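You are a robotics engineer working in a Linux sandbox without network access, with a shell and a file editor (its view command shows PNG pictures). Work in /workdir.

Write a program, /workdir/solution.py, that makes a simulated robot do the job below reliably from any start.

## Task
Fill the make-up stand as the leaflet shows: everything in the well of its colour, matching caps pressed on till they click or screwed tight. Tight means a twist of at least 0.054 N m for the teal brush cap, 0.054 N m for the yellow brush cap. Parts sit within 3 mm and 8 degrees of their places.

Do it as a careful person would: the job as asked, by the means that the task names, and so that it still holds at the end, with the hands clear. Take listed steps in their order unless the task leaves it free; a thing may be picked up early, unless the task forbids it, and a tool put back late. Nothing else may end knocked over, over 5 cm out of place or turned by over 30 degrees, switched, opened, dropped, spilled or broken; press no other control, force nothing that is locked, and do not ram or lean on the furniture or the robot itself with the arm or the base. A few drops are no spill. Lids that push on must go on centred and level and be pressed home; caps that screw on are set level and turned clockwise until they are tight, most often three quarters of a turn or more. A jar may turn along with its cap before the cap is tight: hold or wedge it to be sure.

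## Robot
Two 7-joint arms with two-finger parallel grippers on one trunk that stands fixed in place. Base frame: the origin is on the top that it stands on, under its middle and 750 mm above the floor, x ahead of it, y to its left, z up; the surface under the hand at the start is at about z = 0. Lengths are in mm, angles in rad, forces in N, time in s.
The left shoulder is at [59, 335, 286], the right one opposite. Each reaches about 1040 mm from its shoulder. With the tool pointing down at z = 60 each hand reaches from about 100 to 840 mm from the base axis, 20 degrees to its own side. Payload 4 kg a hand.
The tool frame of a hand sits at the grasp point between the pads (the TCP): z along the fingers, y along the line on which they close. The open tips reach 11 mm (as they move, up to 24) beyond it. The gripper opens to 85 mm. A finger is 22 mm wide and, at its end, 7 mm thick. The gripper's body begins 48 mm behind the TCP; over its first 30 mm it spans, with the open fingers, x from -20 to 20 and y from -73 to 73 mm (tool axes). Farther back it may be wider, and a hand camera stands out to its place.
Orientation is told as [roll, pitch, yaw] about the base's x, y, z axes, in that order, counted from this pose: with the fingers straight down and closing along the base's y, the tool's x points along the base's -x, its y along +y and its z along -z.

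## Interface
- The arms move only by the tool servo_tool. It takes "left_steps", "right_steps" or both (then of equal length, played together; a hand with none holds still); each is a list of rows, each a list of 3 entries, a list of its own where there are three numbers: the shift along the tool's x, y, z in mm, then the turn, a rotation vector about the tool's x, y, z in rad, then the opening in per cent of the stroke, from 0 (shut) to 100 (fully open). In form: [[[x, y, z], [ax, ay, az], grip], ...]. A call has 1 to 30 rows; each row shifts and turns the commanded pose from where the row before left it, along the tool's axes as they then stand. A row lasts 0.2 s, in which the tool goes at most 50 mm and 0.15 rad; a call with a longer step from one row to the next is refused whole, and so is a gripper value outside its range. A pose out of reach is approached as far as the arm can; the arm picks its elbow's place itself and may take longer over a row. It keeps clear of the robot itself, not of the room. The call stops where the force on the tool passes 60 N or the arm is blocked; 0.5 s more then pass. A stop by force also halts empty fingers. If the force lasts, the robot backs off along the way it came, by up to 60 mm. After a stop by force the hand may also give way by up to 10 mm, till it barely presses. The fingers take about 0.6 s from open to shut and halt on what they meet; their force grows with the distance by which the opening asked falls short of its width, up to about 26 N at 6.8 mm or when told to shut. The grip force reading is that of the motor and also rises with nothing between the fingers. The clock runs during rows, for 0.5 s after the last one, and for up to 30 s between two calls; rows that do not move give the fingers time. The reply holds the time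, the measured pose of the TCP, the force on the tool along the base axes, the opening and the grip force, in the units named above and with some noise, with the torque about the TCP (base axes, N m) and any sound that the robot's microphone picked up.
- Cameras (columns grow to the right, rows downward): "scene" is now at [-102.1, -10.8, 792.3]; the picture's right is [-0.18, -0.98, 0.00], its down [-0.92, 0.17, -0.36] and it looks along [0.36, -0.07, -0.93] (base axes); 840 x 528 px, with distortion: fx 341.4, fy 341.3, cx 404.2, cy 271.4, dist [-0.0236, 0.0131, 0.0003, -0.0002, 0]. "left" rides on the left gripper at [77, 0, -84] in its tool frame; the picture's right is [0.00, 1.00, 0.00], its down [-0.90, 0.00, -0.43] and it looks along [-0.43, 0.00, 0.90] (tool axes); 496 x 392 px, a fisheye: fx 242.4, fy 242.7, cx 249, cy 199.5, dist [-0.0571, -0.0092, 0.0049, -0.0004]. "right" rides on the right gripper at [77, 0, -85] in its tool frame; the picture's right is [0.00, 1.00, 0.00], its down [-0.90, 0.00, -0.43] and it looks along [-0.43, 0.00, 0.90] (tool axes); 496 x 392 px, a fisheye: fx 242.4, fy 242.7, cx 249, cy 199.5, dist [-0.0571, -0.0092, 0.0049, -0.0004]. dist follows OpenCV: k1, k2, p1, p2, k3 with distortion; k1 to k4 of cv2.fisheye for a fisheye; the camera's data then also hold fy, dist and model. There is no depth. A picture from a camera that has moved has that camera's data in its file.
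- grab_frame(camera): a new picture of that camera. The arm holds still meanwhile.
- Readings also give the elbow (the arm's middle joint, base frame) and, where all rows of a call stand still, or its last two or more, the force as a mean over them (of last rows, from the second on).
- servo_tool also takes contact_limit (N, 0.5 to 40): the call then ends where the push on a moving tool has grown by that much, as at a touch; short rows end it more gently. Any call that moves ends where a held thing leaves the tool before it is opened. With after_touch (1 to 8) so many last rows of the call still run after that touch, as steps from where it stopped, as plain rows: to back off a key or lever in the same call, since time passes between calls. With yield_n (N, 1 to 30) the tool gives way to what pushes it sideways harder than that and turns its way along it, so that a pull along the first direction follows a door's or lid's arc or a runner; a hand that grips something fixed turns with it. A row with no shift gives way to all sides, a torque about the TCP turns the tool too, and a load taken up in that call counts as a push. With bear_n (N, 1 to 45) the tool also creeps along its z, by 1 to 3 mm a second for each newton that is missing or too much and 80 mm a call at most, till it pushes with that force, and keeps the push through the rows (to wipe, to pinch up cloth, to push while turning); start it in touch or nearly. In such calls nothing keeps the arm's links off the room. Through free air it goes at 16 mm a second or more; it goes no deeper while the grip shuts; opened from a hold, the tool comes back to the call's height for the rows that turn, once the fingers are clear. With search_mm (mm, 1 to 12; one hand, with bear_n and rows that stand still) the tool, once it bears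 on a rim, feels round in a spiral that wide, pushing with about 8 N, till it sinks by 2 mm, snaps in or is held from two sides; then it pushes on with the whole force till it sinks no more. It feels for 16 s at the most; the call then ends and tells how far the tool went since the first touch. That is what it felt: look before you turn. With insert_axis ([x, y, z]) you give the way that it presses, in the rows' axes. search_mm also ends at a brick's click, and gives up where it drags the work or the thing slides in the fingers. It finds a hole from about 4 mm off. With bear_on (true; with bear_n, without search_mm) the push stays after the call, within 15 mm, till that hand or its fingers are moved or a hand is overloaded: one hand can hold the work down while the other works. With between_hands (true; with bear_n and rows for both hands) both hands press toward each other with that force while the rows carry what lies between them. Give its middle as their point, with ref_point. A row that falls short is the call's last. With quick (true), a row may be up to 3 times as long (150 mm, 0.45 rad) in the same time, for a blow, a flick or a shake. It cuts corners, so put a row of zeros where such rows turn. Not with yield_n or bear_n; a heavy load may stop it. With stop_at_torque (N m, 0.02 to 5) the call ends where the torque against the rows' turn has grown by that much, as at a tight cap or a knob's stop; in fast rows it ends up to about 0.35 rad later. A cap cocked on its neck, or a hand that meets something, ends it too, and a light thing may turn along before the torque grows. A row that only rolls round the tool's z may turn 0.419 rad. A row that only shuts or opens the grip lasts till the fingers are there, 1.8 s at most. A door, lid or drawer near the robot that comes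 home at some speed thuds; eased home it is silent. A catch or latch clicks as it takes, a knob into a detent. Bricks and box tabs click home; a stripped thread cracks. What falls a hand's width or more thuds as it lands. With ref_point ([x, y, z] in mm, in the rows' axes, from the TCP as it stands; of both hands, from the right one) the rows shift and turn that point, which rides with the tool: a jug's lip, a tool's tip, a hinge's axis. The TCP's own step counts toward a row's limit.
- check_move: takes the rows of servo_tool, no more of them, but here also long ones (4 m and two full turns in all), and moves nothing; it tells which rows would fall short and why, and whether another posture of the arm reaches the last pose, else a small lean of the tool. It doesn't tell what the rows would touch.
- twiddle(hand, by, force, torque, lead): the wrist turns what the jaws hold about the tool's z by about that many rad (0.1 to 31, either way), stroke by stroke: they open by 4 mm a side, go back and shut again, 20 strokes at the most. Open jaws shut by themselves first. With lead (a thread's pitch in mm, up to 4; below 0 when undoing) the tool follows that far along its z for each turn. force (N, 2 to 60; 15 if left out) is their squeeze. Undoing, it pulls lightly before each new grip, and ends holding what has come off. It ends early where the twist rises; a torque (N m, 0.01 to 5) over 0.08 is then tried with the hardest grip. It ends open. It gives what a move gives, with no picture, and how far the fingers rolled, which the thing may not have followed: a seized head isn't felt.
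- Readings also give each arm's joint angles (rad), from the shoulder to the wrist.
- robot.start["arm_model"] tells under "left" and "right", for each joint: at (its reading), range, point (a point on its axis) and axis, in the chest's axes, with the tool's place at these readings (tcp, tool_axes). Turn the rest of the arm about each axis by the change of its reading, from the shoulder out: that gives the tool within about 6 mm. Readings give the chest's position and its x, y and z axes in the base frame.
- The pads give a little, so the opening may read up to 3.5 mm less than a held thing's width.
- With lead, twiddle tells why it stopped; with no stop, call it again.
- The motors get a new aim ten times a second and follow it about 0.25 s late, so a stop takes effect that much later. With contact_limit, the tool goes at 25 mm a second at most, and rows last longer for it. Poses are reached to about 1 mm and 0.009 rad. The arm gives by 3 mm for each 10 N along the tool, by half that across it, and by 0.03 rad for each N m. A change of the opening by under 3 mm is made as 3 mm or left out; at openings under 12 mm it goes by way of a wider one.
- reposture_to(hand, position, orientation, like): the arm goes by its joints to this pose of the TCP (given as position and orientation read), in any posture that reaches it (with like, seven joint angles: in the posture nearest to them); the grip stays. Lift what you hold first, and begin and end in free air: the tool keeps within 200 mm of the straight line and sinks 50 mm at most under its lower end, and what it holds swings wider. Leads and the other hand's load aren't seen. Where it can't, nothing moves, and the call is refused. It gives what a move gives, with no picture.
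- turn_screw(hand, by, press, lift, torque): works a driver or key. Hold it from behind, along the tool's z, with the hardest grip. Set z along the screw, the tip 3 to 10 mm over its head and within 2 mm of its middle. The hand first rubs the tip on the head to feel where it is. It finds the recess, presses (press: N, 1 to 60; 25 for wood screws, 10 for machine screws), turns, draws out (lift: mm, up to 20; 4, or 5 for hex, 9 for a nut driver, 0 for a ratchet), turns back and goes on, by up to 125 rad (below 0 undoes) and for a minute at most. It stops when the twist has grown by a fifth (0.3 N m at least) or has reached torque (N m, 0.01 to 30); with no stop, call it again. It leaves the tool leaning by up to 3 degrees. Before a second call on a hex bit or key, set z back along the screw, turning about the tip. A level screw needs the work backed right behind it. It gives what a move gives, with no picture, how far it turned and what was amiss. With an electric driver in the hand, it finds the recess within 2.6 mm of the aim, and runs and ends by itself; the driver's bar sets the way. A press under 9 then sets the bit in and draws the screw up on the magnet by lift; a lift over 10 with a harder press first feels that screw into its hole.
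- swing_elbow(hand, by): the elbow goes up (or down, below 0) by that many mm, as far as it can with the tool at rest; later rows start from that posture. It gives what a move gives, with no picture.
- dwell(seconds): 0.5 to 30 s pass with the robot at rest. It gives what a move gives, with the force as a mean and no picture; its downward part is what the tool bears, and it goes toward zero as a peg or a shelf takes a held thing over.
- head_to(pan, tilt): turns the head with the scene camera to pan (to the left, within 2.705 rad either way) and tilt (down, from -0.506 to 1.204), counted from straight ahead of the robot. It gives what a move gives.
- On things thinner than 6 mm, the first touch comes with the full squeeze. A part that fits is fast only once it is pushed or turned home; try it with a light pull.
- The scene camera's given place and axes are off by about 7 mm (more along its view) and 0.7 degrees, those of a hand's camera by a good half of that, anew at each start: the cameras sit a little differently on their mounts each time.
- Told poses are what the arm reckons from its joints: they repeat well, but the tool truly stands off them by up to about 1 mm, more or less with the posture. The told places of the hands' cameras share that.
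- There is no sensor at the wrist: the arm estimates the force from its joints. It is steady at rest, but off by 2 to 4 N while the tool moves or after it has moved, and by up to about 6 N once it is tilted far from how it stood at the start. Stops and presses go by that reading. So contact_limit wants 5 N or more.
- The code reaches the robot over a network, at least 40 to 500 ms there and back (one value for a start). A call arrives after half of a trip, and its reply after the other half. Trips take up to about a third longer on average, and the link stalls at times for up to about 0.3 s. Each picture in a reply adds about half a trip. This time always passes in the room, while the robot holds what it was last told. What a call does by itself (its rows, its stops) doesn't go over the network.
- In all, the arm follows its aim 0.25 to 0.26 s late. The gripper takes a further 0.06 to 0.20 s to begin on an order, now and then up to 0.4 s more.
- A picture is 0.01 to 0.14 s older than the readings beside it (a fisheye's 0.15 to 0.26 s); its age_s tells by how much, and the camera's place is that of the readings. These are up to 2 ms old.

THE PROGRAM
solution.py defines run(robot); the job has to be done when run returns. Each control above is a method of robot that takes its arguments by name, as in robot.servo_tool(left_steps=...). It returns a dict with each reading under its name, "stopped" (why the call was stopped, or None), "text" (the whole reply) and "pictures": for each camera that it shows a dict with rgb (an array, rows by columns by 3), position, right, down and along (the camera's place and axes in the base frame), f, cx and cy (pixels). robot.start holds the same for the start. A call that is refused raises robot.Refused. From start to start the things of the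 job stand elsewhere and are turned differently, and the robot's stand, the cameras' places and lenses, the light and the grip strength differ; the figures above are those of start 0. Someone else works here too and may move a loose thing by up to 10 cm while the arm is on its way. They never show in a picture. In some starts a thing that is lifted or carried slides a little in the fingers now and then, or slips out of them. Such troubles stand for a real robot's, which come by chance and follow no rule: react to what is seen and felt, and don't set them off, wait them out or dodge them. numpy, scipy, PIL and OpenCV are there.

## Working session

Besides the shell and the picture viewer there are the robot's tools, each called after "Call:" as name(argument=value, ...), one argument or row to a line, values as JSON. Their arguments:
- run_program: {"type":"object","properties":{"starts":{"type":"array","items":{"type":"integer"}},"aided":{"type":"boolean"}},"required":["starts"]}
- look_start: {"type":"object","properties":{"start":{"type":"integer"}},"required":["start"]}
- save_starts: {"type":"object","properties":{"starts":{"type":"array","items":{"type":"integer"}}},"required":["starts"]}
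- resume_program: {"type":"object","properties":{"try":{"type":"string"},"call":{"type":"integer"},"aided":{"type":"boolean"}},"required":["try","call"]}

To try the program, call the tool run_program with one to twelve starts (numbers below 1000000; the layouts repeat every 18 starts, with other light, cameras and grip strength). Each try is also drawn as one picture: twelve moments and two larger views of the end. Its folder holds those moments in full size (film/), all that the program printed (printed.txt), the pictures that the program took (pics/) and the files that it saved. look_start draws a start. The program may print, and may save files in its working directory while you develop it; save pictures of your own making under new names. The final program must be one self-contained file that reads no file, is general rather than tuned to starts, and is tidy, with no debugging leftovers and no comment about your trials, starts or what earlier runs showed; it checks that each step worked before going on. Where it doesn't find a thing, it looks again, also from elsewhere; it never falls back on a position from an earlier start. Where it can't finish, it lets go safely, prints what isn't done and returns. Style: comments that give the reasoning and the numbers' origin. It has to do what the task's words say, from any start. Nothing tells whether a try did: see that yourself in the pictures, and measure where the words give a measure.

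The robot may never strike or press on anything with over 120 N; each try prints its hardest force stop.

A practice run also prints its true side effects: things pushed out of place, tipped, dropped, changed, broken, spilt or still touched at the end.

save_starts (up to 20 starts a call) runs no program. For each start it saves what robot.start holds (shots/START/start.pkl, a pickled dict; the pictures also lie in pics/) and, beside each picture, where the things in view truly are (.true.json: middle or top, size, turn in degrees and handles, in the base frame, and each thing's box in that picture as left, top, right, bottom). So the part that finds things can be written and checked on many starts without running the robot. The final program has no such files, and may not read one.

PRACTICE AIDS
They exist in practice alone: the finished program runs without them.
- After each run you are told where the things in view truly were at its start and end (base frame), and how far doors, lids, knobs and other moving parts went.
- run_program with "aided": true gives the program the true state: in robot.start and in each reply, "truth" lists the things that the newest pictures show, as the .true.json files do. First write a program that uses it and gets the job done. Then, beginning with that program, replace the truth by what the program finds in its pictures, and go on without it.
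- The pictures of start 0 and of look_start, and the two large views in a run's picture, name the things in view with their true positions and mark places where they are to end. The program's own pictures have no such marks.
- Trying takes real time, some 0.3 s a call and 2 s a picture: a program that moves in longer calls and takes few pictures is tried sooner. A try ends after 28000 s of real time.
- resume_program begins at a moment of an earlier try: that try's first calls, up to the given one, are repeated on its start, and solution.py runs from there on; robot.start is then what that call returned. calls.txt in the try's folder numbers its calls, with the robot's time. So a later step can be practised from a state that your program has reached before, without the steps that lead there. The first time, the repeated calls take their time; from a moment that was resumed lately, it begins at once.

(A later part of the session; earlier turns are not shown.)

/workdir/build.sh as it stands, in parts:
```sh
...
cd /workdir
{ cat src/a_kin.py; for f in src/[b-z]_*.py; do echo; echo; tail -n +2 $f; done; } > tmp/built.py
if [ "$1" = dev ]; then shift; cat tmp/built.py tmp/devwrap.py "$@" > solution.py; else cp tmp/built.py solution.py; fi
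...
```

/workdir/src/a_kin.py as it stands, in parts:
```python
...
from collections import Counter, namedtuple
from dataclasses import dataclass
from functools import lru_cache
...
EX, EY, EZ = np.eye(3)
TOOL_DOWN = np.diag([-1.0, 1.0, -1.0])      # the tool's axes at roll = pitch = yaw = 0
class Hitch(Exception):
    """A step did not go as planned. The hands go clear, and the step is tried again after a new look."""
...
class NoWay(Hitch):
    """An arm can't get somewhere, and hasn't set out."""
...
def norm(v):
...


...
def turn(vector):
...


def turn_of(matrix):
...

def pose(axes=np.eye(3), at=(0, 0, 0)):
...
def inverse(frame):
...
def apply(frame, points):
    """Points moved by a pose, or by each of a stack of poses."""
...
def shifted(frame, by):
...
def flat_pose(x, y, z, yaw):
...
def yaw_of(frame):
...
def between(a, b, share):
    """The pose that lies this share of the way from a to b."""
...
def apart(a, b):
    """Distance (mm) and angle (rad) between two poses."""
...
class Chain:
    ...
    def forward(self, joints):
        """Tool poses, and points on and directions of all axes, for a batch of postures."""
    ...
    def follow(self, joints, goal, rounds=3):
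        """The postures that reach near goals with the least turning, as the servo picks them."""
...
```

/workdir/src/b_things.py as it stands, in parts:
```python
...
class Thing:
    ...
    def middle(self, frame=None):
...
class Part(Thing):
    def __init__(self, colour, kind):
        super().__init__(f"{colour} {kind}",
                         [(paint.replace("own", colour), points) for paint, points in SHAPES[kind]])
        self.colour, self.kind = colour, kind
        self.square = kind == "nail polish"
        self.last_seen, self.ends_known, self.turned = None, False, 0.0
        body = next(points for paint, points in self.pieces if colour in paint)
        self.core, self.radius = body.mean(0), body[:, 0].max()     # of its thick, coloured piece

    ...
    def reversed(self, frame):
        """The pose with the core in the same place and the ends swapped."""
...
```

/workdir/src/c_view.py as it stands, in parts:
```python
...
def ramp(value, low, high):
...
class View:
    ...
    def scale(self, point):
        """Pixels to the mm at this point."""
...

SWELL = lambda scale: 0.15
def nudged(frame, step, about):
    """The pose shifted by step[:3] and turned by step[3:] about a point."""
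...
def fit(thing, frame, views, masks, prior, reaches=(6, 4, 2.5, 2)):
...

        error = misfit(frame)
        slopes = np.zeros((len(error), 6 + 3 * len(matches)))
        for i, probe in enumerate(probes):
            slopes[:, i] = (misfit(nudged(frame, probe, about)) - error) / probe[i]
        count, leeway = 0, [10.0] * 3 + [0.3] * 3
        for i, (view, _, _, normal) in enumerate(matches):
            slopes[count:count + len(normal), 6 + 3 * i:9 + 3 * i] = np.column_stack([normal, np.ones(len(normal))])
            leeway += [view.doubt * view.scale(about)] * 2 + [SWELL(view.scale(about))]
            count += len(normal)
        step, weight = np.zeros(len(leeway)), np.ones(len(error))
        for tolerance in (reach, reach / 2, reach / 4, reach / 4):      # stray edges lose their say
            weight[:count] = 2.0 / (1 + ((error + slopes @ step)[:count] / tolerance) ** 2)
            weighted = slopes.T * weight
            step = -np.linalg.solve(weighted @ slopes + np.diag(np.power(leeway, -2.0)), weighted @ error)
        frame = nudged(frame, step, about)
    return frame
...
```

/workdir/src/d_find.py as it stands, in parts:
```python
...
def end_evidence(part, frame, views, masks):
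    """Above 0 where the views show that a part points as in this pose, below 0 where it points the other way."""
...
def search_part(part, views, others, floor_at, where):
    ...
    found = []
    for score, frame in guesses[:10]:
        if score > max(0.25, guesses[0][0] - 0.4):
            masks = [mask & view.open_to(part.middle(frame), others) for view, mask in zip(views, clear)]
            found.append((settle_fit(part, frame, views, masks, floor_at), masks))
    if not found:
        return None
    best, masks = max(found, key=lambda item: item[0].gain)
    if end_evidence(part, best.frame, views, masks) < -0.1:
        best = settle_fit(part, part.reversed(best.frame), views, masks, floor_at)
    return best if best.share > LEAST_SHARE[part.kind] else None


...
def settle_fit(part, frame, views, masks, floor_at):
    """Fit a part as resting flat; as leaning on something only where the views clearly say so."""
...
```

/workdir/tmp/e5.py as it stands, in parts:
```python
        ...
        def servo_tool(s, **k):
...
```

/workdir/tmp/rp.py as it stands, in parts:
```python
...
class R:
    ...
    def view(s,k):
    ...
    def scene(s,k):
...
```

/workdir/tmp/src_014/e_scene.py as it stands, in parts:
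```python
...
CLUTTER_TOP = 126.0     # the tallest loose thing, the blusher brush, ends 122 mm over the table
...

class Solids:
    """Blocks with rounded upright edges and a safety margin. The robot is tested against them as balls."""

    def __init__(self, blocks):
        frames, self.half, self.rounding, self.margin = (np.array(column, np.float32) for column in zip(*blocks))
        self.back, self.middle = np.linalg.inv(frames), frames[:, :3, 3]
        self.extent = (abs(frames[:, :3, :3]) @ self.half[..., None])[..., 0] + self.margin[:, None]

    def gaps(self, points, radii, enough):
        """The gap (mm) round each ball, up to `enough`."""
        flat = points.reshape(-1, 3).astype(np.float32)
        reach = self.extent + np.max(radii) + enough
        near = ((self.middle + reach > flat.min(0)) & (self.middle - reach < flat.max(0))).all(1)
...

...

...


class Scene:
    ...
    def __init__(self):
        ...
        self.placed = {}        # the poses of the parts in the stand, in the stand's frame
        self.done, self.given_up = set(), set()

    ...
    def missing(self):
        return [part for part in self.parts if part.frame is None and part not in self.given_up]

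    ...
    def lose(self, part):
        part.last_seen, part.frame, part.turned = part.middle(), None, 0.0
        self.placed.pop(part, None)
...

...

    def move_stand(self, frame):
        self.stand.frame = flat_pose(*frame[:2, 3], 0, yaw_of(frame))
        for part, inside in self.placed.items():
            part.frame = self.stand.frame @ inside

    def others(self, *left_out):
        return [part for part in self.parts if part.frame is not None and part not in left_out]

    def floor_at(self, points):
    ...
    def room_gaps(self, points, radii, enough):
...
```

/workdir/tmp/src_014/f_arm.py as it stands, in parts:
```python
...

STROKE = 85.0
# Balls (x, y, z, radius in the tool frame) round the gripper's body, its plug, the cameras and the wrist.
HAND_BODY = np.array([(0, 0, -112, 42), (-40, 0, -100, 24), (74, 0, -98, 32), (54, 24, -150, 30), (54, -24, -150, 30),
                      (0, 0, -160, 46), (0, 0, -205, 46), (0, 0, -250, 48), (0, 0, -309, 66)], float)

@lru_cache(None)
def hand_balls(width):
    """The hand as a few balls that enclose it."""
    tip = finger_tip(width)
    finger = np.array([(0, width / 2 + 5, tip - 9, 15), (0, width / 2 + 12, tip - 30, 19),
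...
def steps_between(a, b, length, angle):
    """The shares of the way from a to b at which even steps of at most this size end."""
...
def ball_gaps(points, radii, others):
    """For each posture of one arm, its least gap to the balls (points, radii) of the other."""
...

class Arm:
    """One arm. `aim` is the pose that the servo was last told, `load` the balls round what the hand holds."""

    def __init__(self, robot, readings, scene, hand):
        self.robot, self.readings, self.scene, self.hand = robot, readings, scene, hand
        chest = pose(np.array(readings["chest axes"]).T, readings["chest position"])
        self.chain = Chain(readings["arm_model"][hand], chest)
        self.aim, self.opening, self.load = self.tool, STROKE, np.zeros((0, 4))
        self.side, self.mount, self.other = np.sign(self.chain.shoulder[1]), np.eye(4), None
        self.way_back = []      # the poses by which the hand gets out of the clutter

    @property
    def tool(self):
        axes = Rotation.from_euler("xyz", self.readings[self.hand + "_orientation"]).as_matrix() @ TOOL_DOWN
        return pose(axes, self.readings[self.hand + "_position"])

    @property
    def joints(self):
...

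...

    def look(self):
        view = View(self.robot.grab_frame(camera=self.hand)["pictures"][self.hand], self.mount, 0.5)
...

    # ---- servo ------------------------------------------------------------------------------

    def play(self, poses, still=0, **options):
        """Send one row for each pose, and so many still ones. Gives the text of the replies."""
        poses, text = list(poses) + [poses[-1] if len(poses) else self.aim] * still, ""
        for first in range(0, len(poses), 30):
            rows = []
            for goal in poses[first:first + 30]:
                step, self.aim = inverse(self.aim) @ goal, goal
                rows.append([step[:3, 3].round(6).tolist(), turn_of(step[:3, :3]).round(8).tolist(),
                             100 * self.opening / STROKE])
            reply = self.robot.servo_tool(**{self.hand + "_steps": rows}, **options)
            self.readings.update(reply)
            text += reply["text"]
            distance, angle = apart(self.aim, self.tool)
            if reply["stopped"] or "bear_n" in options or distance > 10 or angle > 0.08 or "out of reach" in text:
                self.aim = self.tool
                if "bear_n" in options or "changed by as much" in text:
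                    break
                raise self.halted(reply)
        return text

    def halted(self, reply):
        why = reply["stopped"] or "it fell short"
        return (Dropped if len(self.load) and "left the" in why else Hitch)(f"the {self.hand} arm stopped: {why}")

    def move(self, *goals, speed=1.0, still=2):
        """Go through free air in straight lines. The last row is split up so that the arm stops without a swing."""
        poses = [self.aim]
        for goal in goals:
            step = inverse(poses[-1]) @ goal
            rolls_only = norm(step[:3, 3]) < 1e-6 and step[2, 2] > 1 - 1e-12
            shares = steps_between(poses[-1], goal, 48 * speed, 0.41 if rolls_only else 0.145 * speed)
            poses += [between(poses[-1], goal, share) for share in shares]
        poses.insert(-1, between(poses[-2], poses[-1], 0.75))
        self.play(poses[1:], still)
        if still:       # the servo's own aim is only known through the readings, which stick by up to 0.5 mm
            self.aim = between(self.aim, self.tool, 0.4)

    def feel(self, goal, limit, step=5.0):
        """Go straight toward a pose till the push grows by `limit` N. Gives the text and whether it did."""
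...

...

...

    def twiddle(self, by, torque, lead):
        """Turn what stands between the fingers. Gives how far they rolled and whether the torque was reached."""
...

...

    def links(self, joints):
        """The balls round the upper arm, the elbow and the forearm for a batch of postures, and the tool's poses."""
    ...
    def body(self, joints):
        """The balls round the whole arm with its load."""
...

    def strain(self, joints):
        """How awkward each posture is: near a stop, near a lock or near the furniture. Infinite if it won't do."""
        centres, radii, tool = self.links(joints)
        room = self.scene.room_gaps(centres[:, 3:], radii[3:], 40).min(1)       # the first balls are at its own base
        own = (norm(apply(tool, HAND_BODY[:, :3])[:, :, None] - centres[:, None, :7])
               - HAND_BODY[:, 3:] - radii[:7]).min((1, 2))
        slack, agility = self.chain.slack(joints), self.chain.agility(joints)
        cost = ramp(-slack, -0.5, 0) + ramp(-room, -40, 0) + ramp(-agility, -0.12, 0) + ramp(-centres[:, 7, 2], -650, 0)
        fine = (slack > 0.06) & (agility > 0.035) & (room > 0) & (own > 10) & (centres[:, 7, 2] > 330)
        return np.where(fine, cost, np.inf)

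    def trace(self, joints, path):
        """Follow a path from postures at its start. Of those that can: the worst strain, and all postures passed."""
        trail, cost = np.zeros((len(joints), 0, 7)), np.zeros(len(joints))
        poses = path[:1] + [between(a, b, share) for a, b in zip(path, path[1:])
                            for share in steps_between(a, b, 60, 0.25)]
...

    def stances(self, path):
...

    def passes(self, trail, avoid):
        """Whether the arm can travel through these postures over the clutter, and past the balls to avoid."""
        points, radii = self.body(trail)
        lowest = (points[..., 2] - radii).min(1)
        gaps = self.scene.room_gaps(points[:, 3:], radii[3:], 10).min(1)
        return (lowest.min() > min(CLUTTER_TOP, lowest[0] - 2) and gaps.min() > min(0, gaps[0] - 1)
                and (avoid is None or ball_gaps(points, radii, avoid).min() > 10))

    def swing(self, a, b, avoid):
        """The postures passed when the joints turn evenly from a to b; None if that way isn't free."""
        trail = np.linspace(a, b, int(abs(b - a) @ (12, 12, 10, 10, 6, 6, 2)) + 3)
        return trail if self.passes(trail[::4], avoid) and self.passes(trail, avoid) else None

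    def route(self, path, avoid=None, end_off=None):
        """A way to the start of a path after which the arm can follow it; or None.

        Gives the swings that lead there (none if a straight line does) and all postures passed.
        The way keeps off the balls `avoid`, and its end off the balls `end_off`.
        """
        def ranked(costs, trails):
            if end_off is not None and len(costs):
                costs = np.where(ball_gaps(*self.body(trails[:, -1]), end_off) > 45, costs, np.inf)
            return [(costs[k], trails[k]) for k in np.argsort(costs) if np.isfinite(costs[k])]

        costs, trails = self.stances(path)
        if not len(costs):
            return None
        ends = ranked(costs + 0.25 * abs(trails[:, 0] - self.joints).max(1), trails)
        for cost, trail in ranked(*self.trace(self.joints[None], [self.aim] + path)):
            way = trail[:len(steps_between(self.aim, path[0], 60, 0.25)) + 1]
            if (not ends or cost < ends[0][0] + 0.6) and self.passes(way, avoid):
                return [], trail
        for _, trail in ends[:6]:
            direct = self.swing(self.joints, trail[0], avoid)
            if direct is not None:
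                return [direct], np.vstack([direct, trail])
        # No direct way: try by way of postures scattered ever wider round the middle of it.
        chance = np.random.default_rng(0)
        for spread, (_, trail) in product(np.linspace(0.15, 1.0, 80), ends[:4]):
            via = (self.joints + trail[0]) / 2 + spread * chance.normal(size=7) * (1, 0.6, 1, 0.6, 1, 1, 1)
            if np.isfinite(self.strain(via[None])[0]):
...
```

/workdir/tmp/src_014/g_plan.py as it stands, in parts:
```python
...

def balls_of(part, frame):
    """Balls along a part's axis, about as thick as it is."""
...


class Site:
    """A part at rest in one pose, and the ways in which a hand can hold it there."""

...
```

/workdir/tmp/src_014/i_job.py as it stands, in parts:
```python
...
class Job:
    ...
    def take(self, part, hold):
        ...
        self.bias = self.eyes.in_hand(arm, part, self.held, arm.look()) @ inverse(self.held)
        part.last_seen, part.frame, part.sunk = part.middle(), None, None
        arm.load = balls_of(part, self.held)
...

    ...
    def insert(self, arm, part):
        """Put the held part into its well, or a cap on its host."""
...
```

```bash
cd /workdir && python3 - <<'EOF'
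def sub(path, old, new, count=1):
    s = open(path).read()
    assert s.count(old) >= 1, (path, old[:60])
    open(path, 'w').write(s.replace(old, new, count))
def cut(path, start, end, new):
    s = open(path).read()
    a = s.index(start); b = s.index(end, a) if end else len(s)
    open(path, 'w').write(s[:a] + new + s[b:]); return s[a:b]
open('tmp/ed.py','w').write('''def sub(path, old, new, count=1):
    path = '/workdir/' + path; s = open(path).read()
    assert s.count(old) >= 1, (path, old[:60])
    open(path, 'w').write(s.replace(old, new, count))
def cut(path, start, end, new):
    path = '/workdir/' + path; s = open(path).read()
    a = s.index(start); b = s.index(end, a) if end else len(s)
    open(path, 'w').write(s[:a] + new + s[b:]); return s[a:b]
''')
sub('src/c_view.py', "SWELL = lambda scale: 0.15\n", "")
sub('src/c_view.py', "[SWELL(view.scale(about))]", "[0.6]")
sub('src/b_things.py', "self.last_seen, self.ends_known, self.turned = None, False, 0.0",
    "self.last_seen = None\n        self.pointing = 0.0     # the evidence so far that its ends are not the other way round\n        self.turned = 0.0       # rad by which it has been screwed on")

# d_find
sub('src/d_find.py', '''    if end_evidence(part, best.frame, views, masks) < -0.1:
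        best = settle_fit(part, part.reversed(best.frame), views, masks, floor_at)''',
'''    if end_evidence(part, best.frame, views, masks) < (0 if part.kind == "lipstick cap" else -0.1):
        best = settle_fit(part, part.reversed(best.frame), views, masks, floor_at)''')

# e_scene
balls = cut('src/g_plan.py', 'def balls_of(', 'class Site:', '')
sub('src/e_scene.py', 'class Solids:', balls + 'class Solids:')
sub('src/e_scene.py', "        self.done, self.given_up = set(), set()", "        self.done, self.given_up, self.carried = set(), set(), None")
sub('src/e_scene.py', "if part.frame is None and part not in self.given_up]", "if part.frame is None and part not in (self.carried, *self.given_up)]")
sub('src/e_scene.py', "part.last_seen, part.frame, part.turned = part.middle(), None, 0.0", "part.last_seen, part.frame, part.sunk = part.middle(), None, None")
sub('src/e_scene.py', '''    def move_stand(self, frame):
        self.stand.frame = flat_pose(*frame[:2, 3], 0, yaw_of(frame))
        for part, inside in self.placed.items():
            part.frame = self.stand.frame @ inside
''', '''    def move_stand(self, frame):
        """Give the stand a new pose, with all that is in it; tell how far (mm) its corners have gone."""
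        before, corners = self.stand.frame, self.stand.pieces[0][1]
        self.stand.frame = flat_pose(*frame[:2, 3], 0, yaw_of(frame))
        for part, inside in self.placed.items():
            part.frame = self.stand.frame @ inside
        return np.inf if before is None else norm(apply(self.stand.frame, corners) - apply(before, corners)).max()
''')

# f_arm
cut('src/f_arm.py', 'class Arm:', '    @property\n    def tool', '''class Arm:
    """One arm. `aim` is the pose that the servo was last told, `held` that of a held part in the tool frame."""

    def __init__(self, robot, readings, scene, hand):
        self.robot, self.readings, self.scene, self.hand = robot, readings, scene, hand
        chest = pose(np.array(readings["chest axes"]).T, readings["chest position"])
        self.chain = Chain(readings["arm_model"][hand], chest)
        self.aim, self.opening = self.tool, STROKE
        self.side, self.mount, self.other = np.sign(self.chain.shoulder[1]), np.eye(4), None
        self.held, self.load = None, np.zeros((0, 4))
        self.way_back = []      # the places by which the hand gets out of the clutter

    def hold(self, part, held):
        self.scene.carried, self.held = part, held
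        self.load = balls_of(part, held) if part else np.zeros((0, 4))

''')
cut('src/f_arm.py', '    def look(self):', '    def twiddle(', '''    # ---- servo ------------------------------------------------------------------------------

    def play(self, poses, still=0, **options):
        """Send one row for each pose, and so many still ones. Gives the text of the replies."""
        poses, text = list(poses) + [poses[-1] if poses else self.aim] * still, ""
        for first in range(0, len(poses), 30):
            rows = []
            for goal in poses[first:first + 30]:
                step, self.aim = inverse(self.aim) @ goal, goal
                rows.append([step[:3, 3].round(6).tolist(), turn_of(step[:3, :3]).round(8).tolist(),
                             100 * self.opening / STROKE])
            reply = self.robot.servo_tool(**{self.hand + "_steps": rows}, **options)
            self.readings.update(reply)
            text += reply["text"]
            miss = np.array(apart(self.aim, self.tool))
            short = any(miss > (2.5, 0.02)) if "out of reach" in text else not options and any(miss > (10, 0.08))
            if reply["stopped"] or short:
                self.aim = self.tool
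                if TOUCHED in text:
                    break
                raise Hitch(f"the {self.hand} arm stopped: {reply['stopped'] or 'it fell short'}")
        return text

    def rows_to(self, goals, length, angle):
        """The poses of the rows along straight lines. They are shorter where a joint would turn by over 0.2 rad,
        since the servo then lets the elbow go its own way."""
        poses, joints = [self.aim], self.joints
        for start, goal in zip([self.aim, *goals], goals):
            for share in steps_between(start, goal, length, angle):
                end = between(start, goal, share)
                before, joints = joints, self.chain.follow(joints, end)[0]
                count = min(int(abs(joints - before).max() / 0.2) + 1, 5)
                poses += [between(poses[-1], end, (k + 1) / count) for k in range(count)]
        return poses[1:]

    def move(self, *goals, speed=1.0):
        """Go through free air. The last row is split up so that the arm stops without a swing."""
        poses = self.rows_to(goals, 48 * speed, 0.145 * speed)
        poses.insert(-1, between([self.aim, *poses][-2], poses[-1], 0.75))
        self.play(poses, still=2)
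        self.aim = between(self.aim, self.tool, 0.4)    # the servo's aim shows only in readings that stick by 0.5 mm

    def feel(self, *goals, limit, step=5.0, still=0):
        """Go slowly till the push grows by `limit` N. Gives the text of the replies."""
        return self.play(self.rows_to(goals, step, 0.03), still, contact_limit=limit)

    def grip(self, opening):
        self.opening = opening
        self.play([], still=2)

    def withdraw(self):
        places, self.way_back = self.way_back, []
        if places:
            self.move(*(pose(self.aim[:3, :3], place) for place in places), speed=0.4)

''')
sub('src/f_arm.py', 'STROKE = 85.0\n', 'STROKE = 85.0\nTOUCHED = "changed by as much"      # the words by which a reply tells that its contact limit was met\n')
cut('src/f_arm.py', '    def strain(', '    def trace(', '''    def strain(self, joints):
        """How awkward each posture is: near a stop, near a lock or near the furniture. Infinite if it won't do."""
        centres, radii, tool = self.links(joints)
        slack, agility, elbow = self.chain.slack(joints), self.chain.agility(joints), centres[:, 7]
        # The elbow may be off its planned place, most of all near a joint's stop, from which the servo steers away.
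        stray = np.outer(8 + 25 * ramp(-slack, -0.35, -0.2), 1 - abs(np.arange(-4, 6)) / 7)
        room = (self.scene.room_gaps(centres[:, 3:], radii[3:], 110) - stray).min(1)    # less the balls at its base
        own = (norm(apply(tool, HAND_BODY[:, :3])[:, :, None] - centres[:, None, :7])
               - HAND_BODY[:, 3:] - radii[:7]).min((1, 2))
        cost = (ramp(-slack, -0.5, 0) + 1.5 * ramp(-room, -75, 0) ** 2 + ramp(-agility, -0.12, 0)
                + ramp(-elbow[:, 2], -650, 0) + ramp(-self.side * elbow[:, 1], -150, 50))
        fine = (slack > 0.06) & (agility > 0.035) & (room > 0) & (own > 10) & (elbow[:, 2] > 330)
        return np.where(fine, cost, np.inf)

''')
cut('src/f_arm.py', '    def passes(', None, '''    def passes(self, trail, avoid):
        """Whether the arm can travel through these postures over the clutter, and past the balls to avoid."""
        points, radii = self.body(trail)
        lowest = (points[..., 2] - radii).min(1)
        # Between the ends of its way the arm lags and cuts corners.
        lag = np.minimum(25, 0.1 * np.minimum(norm(points - points[0]), norm(points - points[-1])))
        gaps = (self.scene.room_gaps(points[:, 3:], radii[3:], 30) - lag[:, 3:]).min(1)
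        if lowest.min() < min(CLUTTER_TOP, lowest[0] - 2) or gaps.min() < min(0, gaps[0] - 1):
            return False
        return avoid is None or (gaps := ball_gaps(points, radii, avoid)).min() > min(10, gaps[0] - 1)

    def lines(self, goal):
        """Ways for the servo to a pose: straight, or in an arch, on which the hand may roll the long way round."""
        yield [goal]
        for rise, roll in product((40, 120), (0, 2 * np.pi, -2 * np.pi)):
            yield [shifted(between(self.aim, goal, share), rise * np.sin(np.pi * share) * EZ)
                   @ pose(turn(share * roll * EZ)) for share in np.arange(1, 9) / 8]

    def swing(self, a, b, avoid):
        """The postures passed when the joints turn evenly from a to b; None if that way isn't free."""
        trail = np.linspace(a, b, int(abs(b - a) @ (12, 12, 10, 10, 6, 6, 2)) + 3)
        return trail if self.passes(trail[::4], avoid) and self.passes(trail, avoid) else None

    def route(self, path, avoid=None, end_off=None, tried=()):
        """A Route to the start of a path after which the arm can follow it; or None.

        The way keeps off the balls `avoid`, and its end off the balls `end_off`. No swing ends in a `tried` posture.
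        """
        def ranked(costs, trails):
            if end_off is not None and len(costs):
                costs = np.where(ball_gaps(*self.body(trails[:, -1]), end_off) > 10, costs, np.inf)
            return [(costs[k], trails[k]) for k in np.argsort(costs) if np.isfinite(costs[k])]

        def untried(joints):
            return all(abs(joints - other).max() > 0.3 for other in tried)

        costs, trails = self.stances(path)
        # Bending the wrist over to its other side sweeps the hand widest.
        ends = ranked(costs + abs(trails[:, 0] - self.joints) @ (0.15, 0.3, 0.15, 0.2, 0.3, 0.8, 0.1), trails)
        good_enough = np.inf if tried or not ends else ends[0][0] + 0.4
        fallback = None
        for line in self.lines(path[0]) if len(costs) else ():
            for cost, trail in ranked(*self.trace(self.joints[None], [self.aim, *line, *path[1:]])):
                arrival = sum(len(steps_between(a, b, 60, 0.25)) for a, b in zip([self.aim, *line], line))
                if self.passes(trail[:arrival + 1], avoid):
                    if self.strain(trail[arrival:]).max() < good_enough:
                        return Route(line, [], trail)
                    fallback = fallback or Route(line, [], trail)
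        for _, trail in [end for end in ends if untried(end[1][0])][:6]:
            direct = self.swing(self.joints, trail[0], avoid)
            if direct is not None:
                return Route([], [direct], np.vstack([direct, trail]))
        # No direct way: try by way of postures scattered ever wider round the middle of it.
        chance = np.random.default_rng(len(tried))
        for spread, (_, trail) in product(np.linspace(0.15, 1.0, 80), () if fallback else ends[:4]):
            via = (self.joints + trail[0]) / 2 + spread * chance.normal(size=7) * (1, 0.6, 1, 0.6, 1, 1, 1)
            if np.isfinite(self.strain(via[None])[0]):
                first = self.swing(self.joints, via, avoid)
                second = None if first is None else self.swing(via, trail[0], avoid)
                if second is not None:
                    return Route([], [first, second], np.vstack([first, second, trail]))
        return fallback

    # ---- travel -----------------------------------------------------------------------------

    def reposture(self, trail):
        """Swing through postures, in pieces that bulge less than reposture_to allows (200 mm; 50 mm down)."""
        tools = self.chain.forward(trail)[0]
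        places = tools[:, :3, 3]
        bulge = norm(places - np.linspace(places[0], places[-1], len(places))).max()
        if len(trail) > 4 and (bulge > 150 or places[:, 2].min() < places[[0, -1], 2].min() - 30):
            self.reposture(trail[:len(trail) // 2 + 1])
            self.reposture(trail[len(trail) // 2:])
            return
        reply = self.robot.reposture_to(
            hand=self.hand, position=places[-1].tolist(), like=trail[-1].tolist(),
            orientation=Rotation.from_matrix(tools[-1, :3, :3] @ TOOL_DOWN).as_euler("xyz").tolist())
        self.readings.update(reply)
        self.aim = between(tools[-1], self.tool, 1.0 if reply["stopped"] else 0.4)
        if reply["stopped"]:
            raise Hitch(f"the {self.hand} arm stopped: {reply['stopped']}")

    def travel(self, path, avoid=None, end_off=None):
        """Go to the first pose of a path, in a posture from which the arm can follow the rest."""
        tried = []
        while len(tried) < 6 and (route := self.route(path, avoid, end_off, tried)):
            if avoid is None:
                self.other.make_way(*self.body(route.trail))
            if route.line:
                self.move(*route.line)
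                return
            # A swing ends only near the posture asked, or is refused; either way the rest is planned anew.
            tried.append(route.swings[-1][-1])
            with suppress(self.robot.Refused):
                for trail in route.swings:
                    self.reposture(trail)
        raise NoWay(f"the {self.hand} arm has no free way to {np.rint(path[0][:3, 3])}")

    def make_way(self, points, radii):
        """Get well out of the balls that the other arm will sweep, over this arm's own side of the table."""
        balls = np.vstack([hand_balls(round(self.width)), self.load])
        for margin in (90, 30):
            swept = points, radii + margin
            if ball_gaps(*self.body(self.joints), swept)[0] > 0:
                return
            facing, rests = yaw_of(self.tool @ pose(TOOL_DOWN)), []
            for x, y, yaw in product((280, 380, 200, 480), (330, 260, 400, 190, 120), (0, 1.5, -1.5)):
                rest = flat_pose(x, self.side * y, 280, facing + yaw) @ pose(TOOL_DOWN)
                hand = apply(rest, balls[:, :3])
                if (len(rests) < 4 and ball_gaps(hand[None], balls[:, 3], swept)[0] > 15
                        and self.scene.room_gaps(hand, balls[:, 3], 40).min() > margin / 3):
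                    costs, trails = self.stances([rest])
                    if len(costs) and (ball_gaps(*self.body(trails[:, 0]), swept) > 15 + 20 * costs).any():
                        rests.append(rest)
            for rest in rests:
                with suppress(NoWay):
                    self.travel([rest], self.other.body(self.other.joints), swept)
                    return
        raise NoWay(f"the {self.hand} arm can't make way")
''')
sub('src/f_arm.py', '\n\n@lru_cache(None)\ndef hand_balls', '''# A way is either a line of poses for the servo or a list of swings of the joints; `trail` has all postures passed.
Route = namedtuple("Route", "line swings trail")


@lru_cache(None)
def hand_balls''')
sub('src/a_kin.py', 'from dataclasses', 'from contextlib import suppress\nfrom dataclasses')
EOF
sed -n '/def trace/,/def stances/p' src/f_arm.py
```

```text
    def trace(self, joints, path):
        """Follow a path from postures at its start. Of those that can: the worst strain, and all postures passed."""
        trail, cost = np.zeros((len(joints), 0, 7)), np.zeros(len(joints))
        poses = path[:1] + [between(a, b, share) for a, b in zip(path, path[1:])
                            for share in steps_between(a, b, 60, 0.25)]
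        for goal in poses:
            if not len(joints):
                break
            joints = self.chain.follow(joints, goal, 2)
            cost = np.maximum(cost, self.strain(joints))
            keep = np.isfinite(cost)
            joints, cost, trail = joints[keep], cost[keep], np.concatenate([trail, joints[:, None]], 1)[keep]
        return cost, trail

    def stances(self, path):
```

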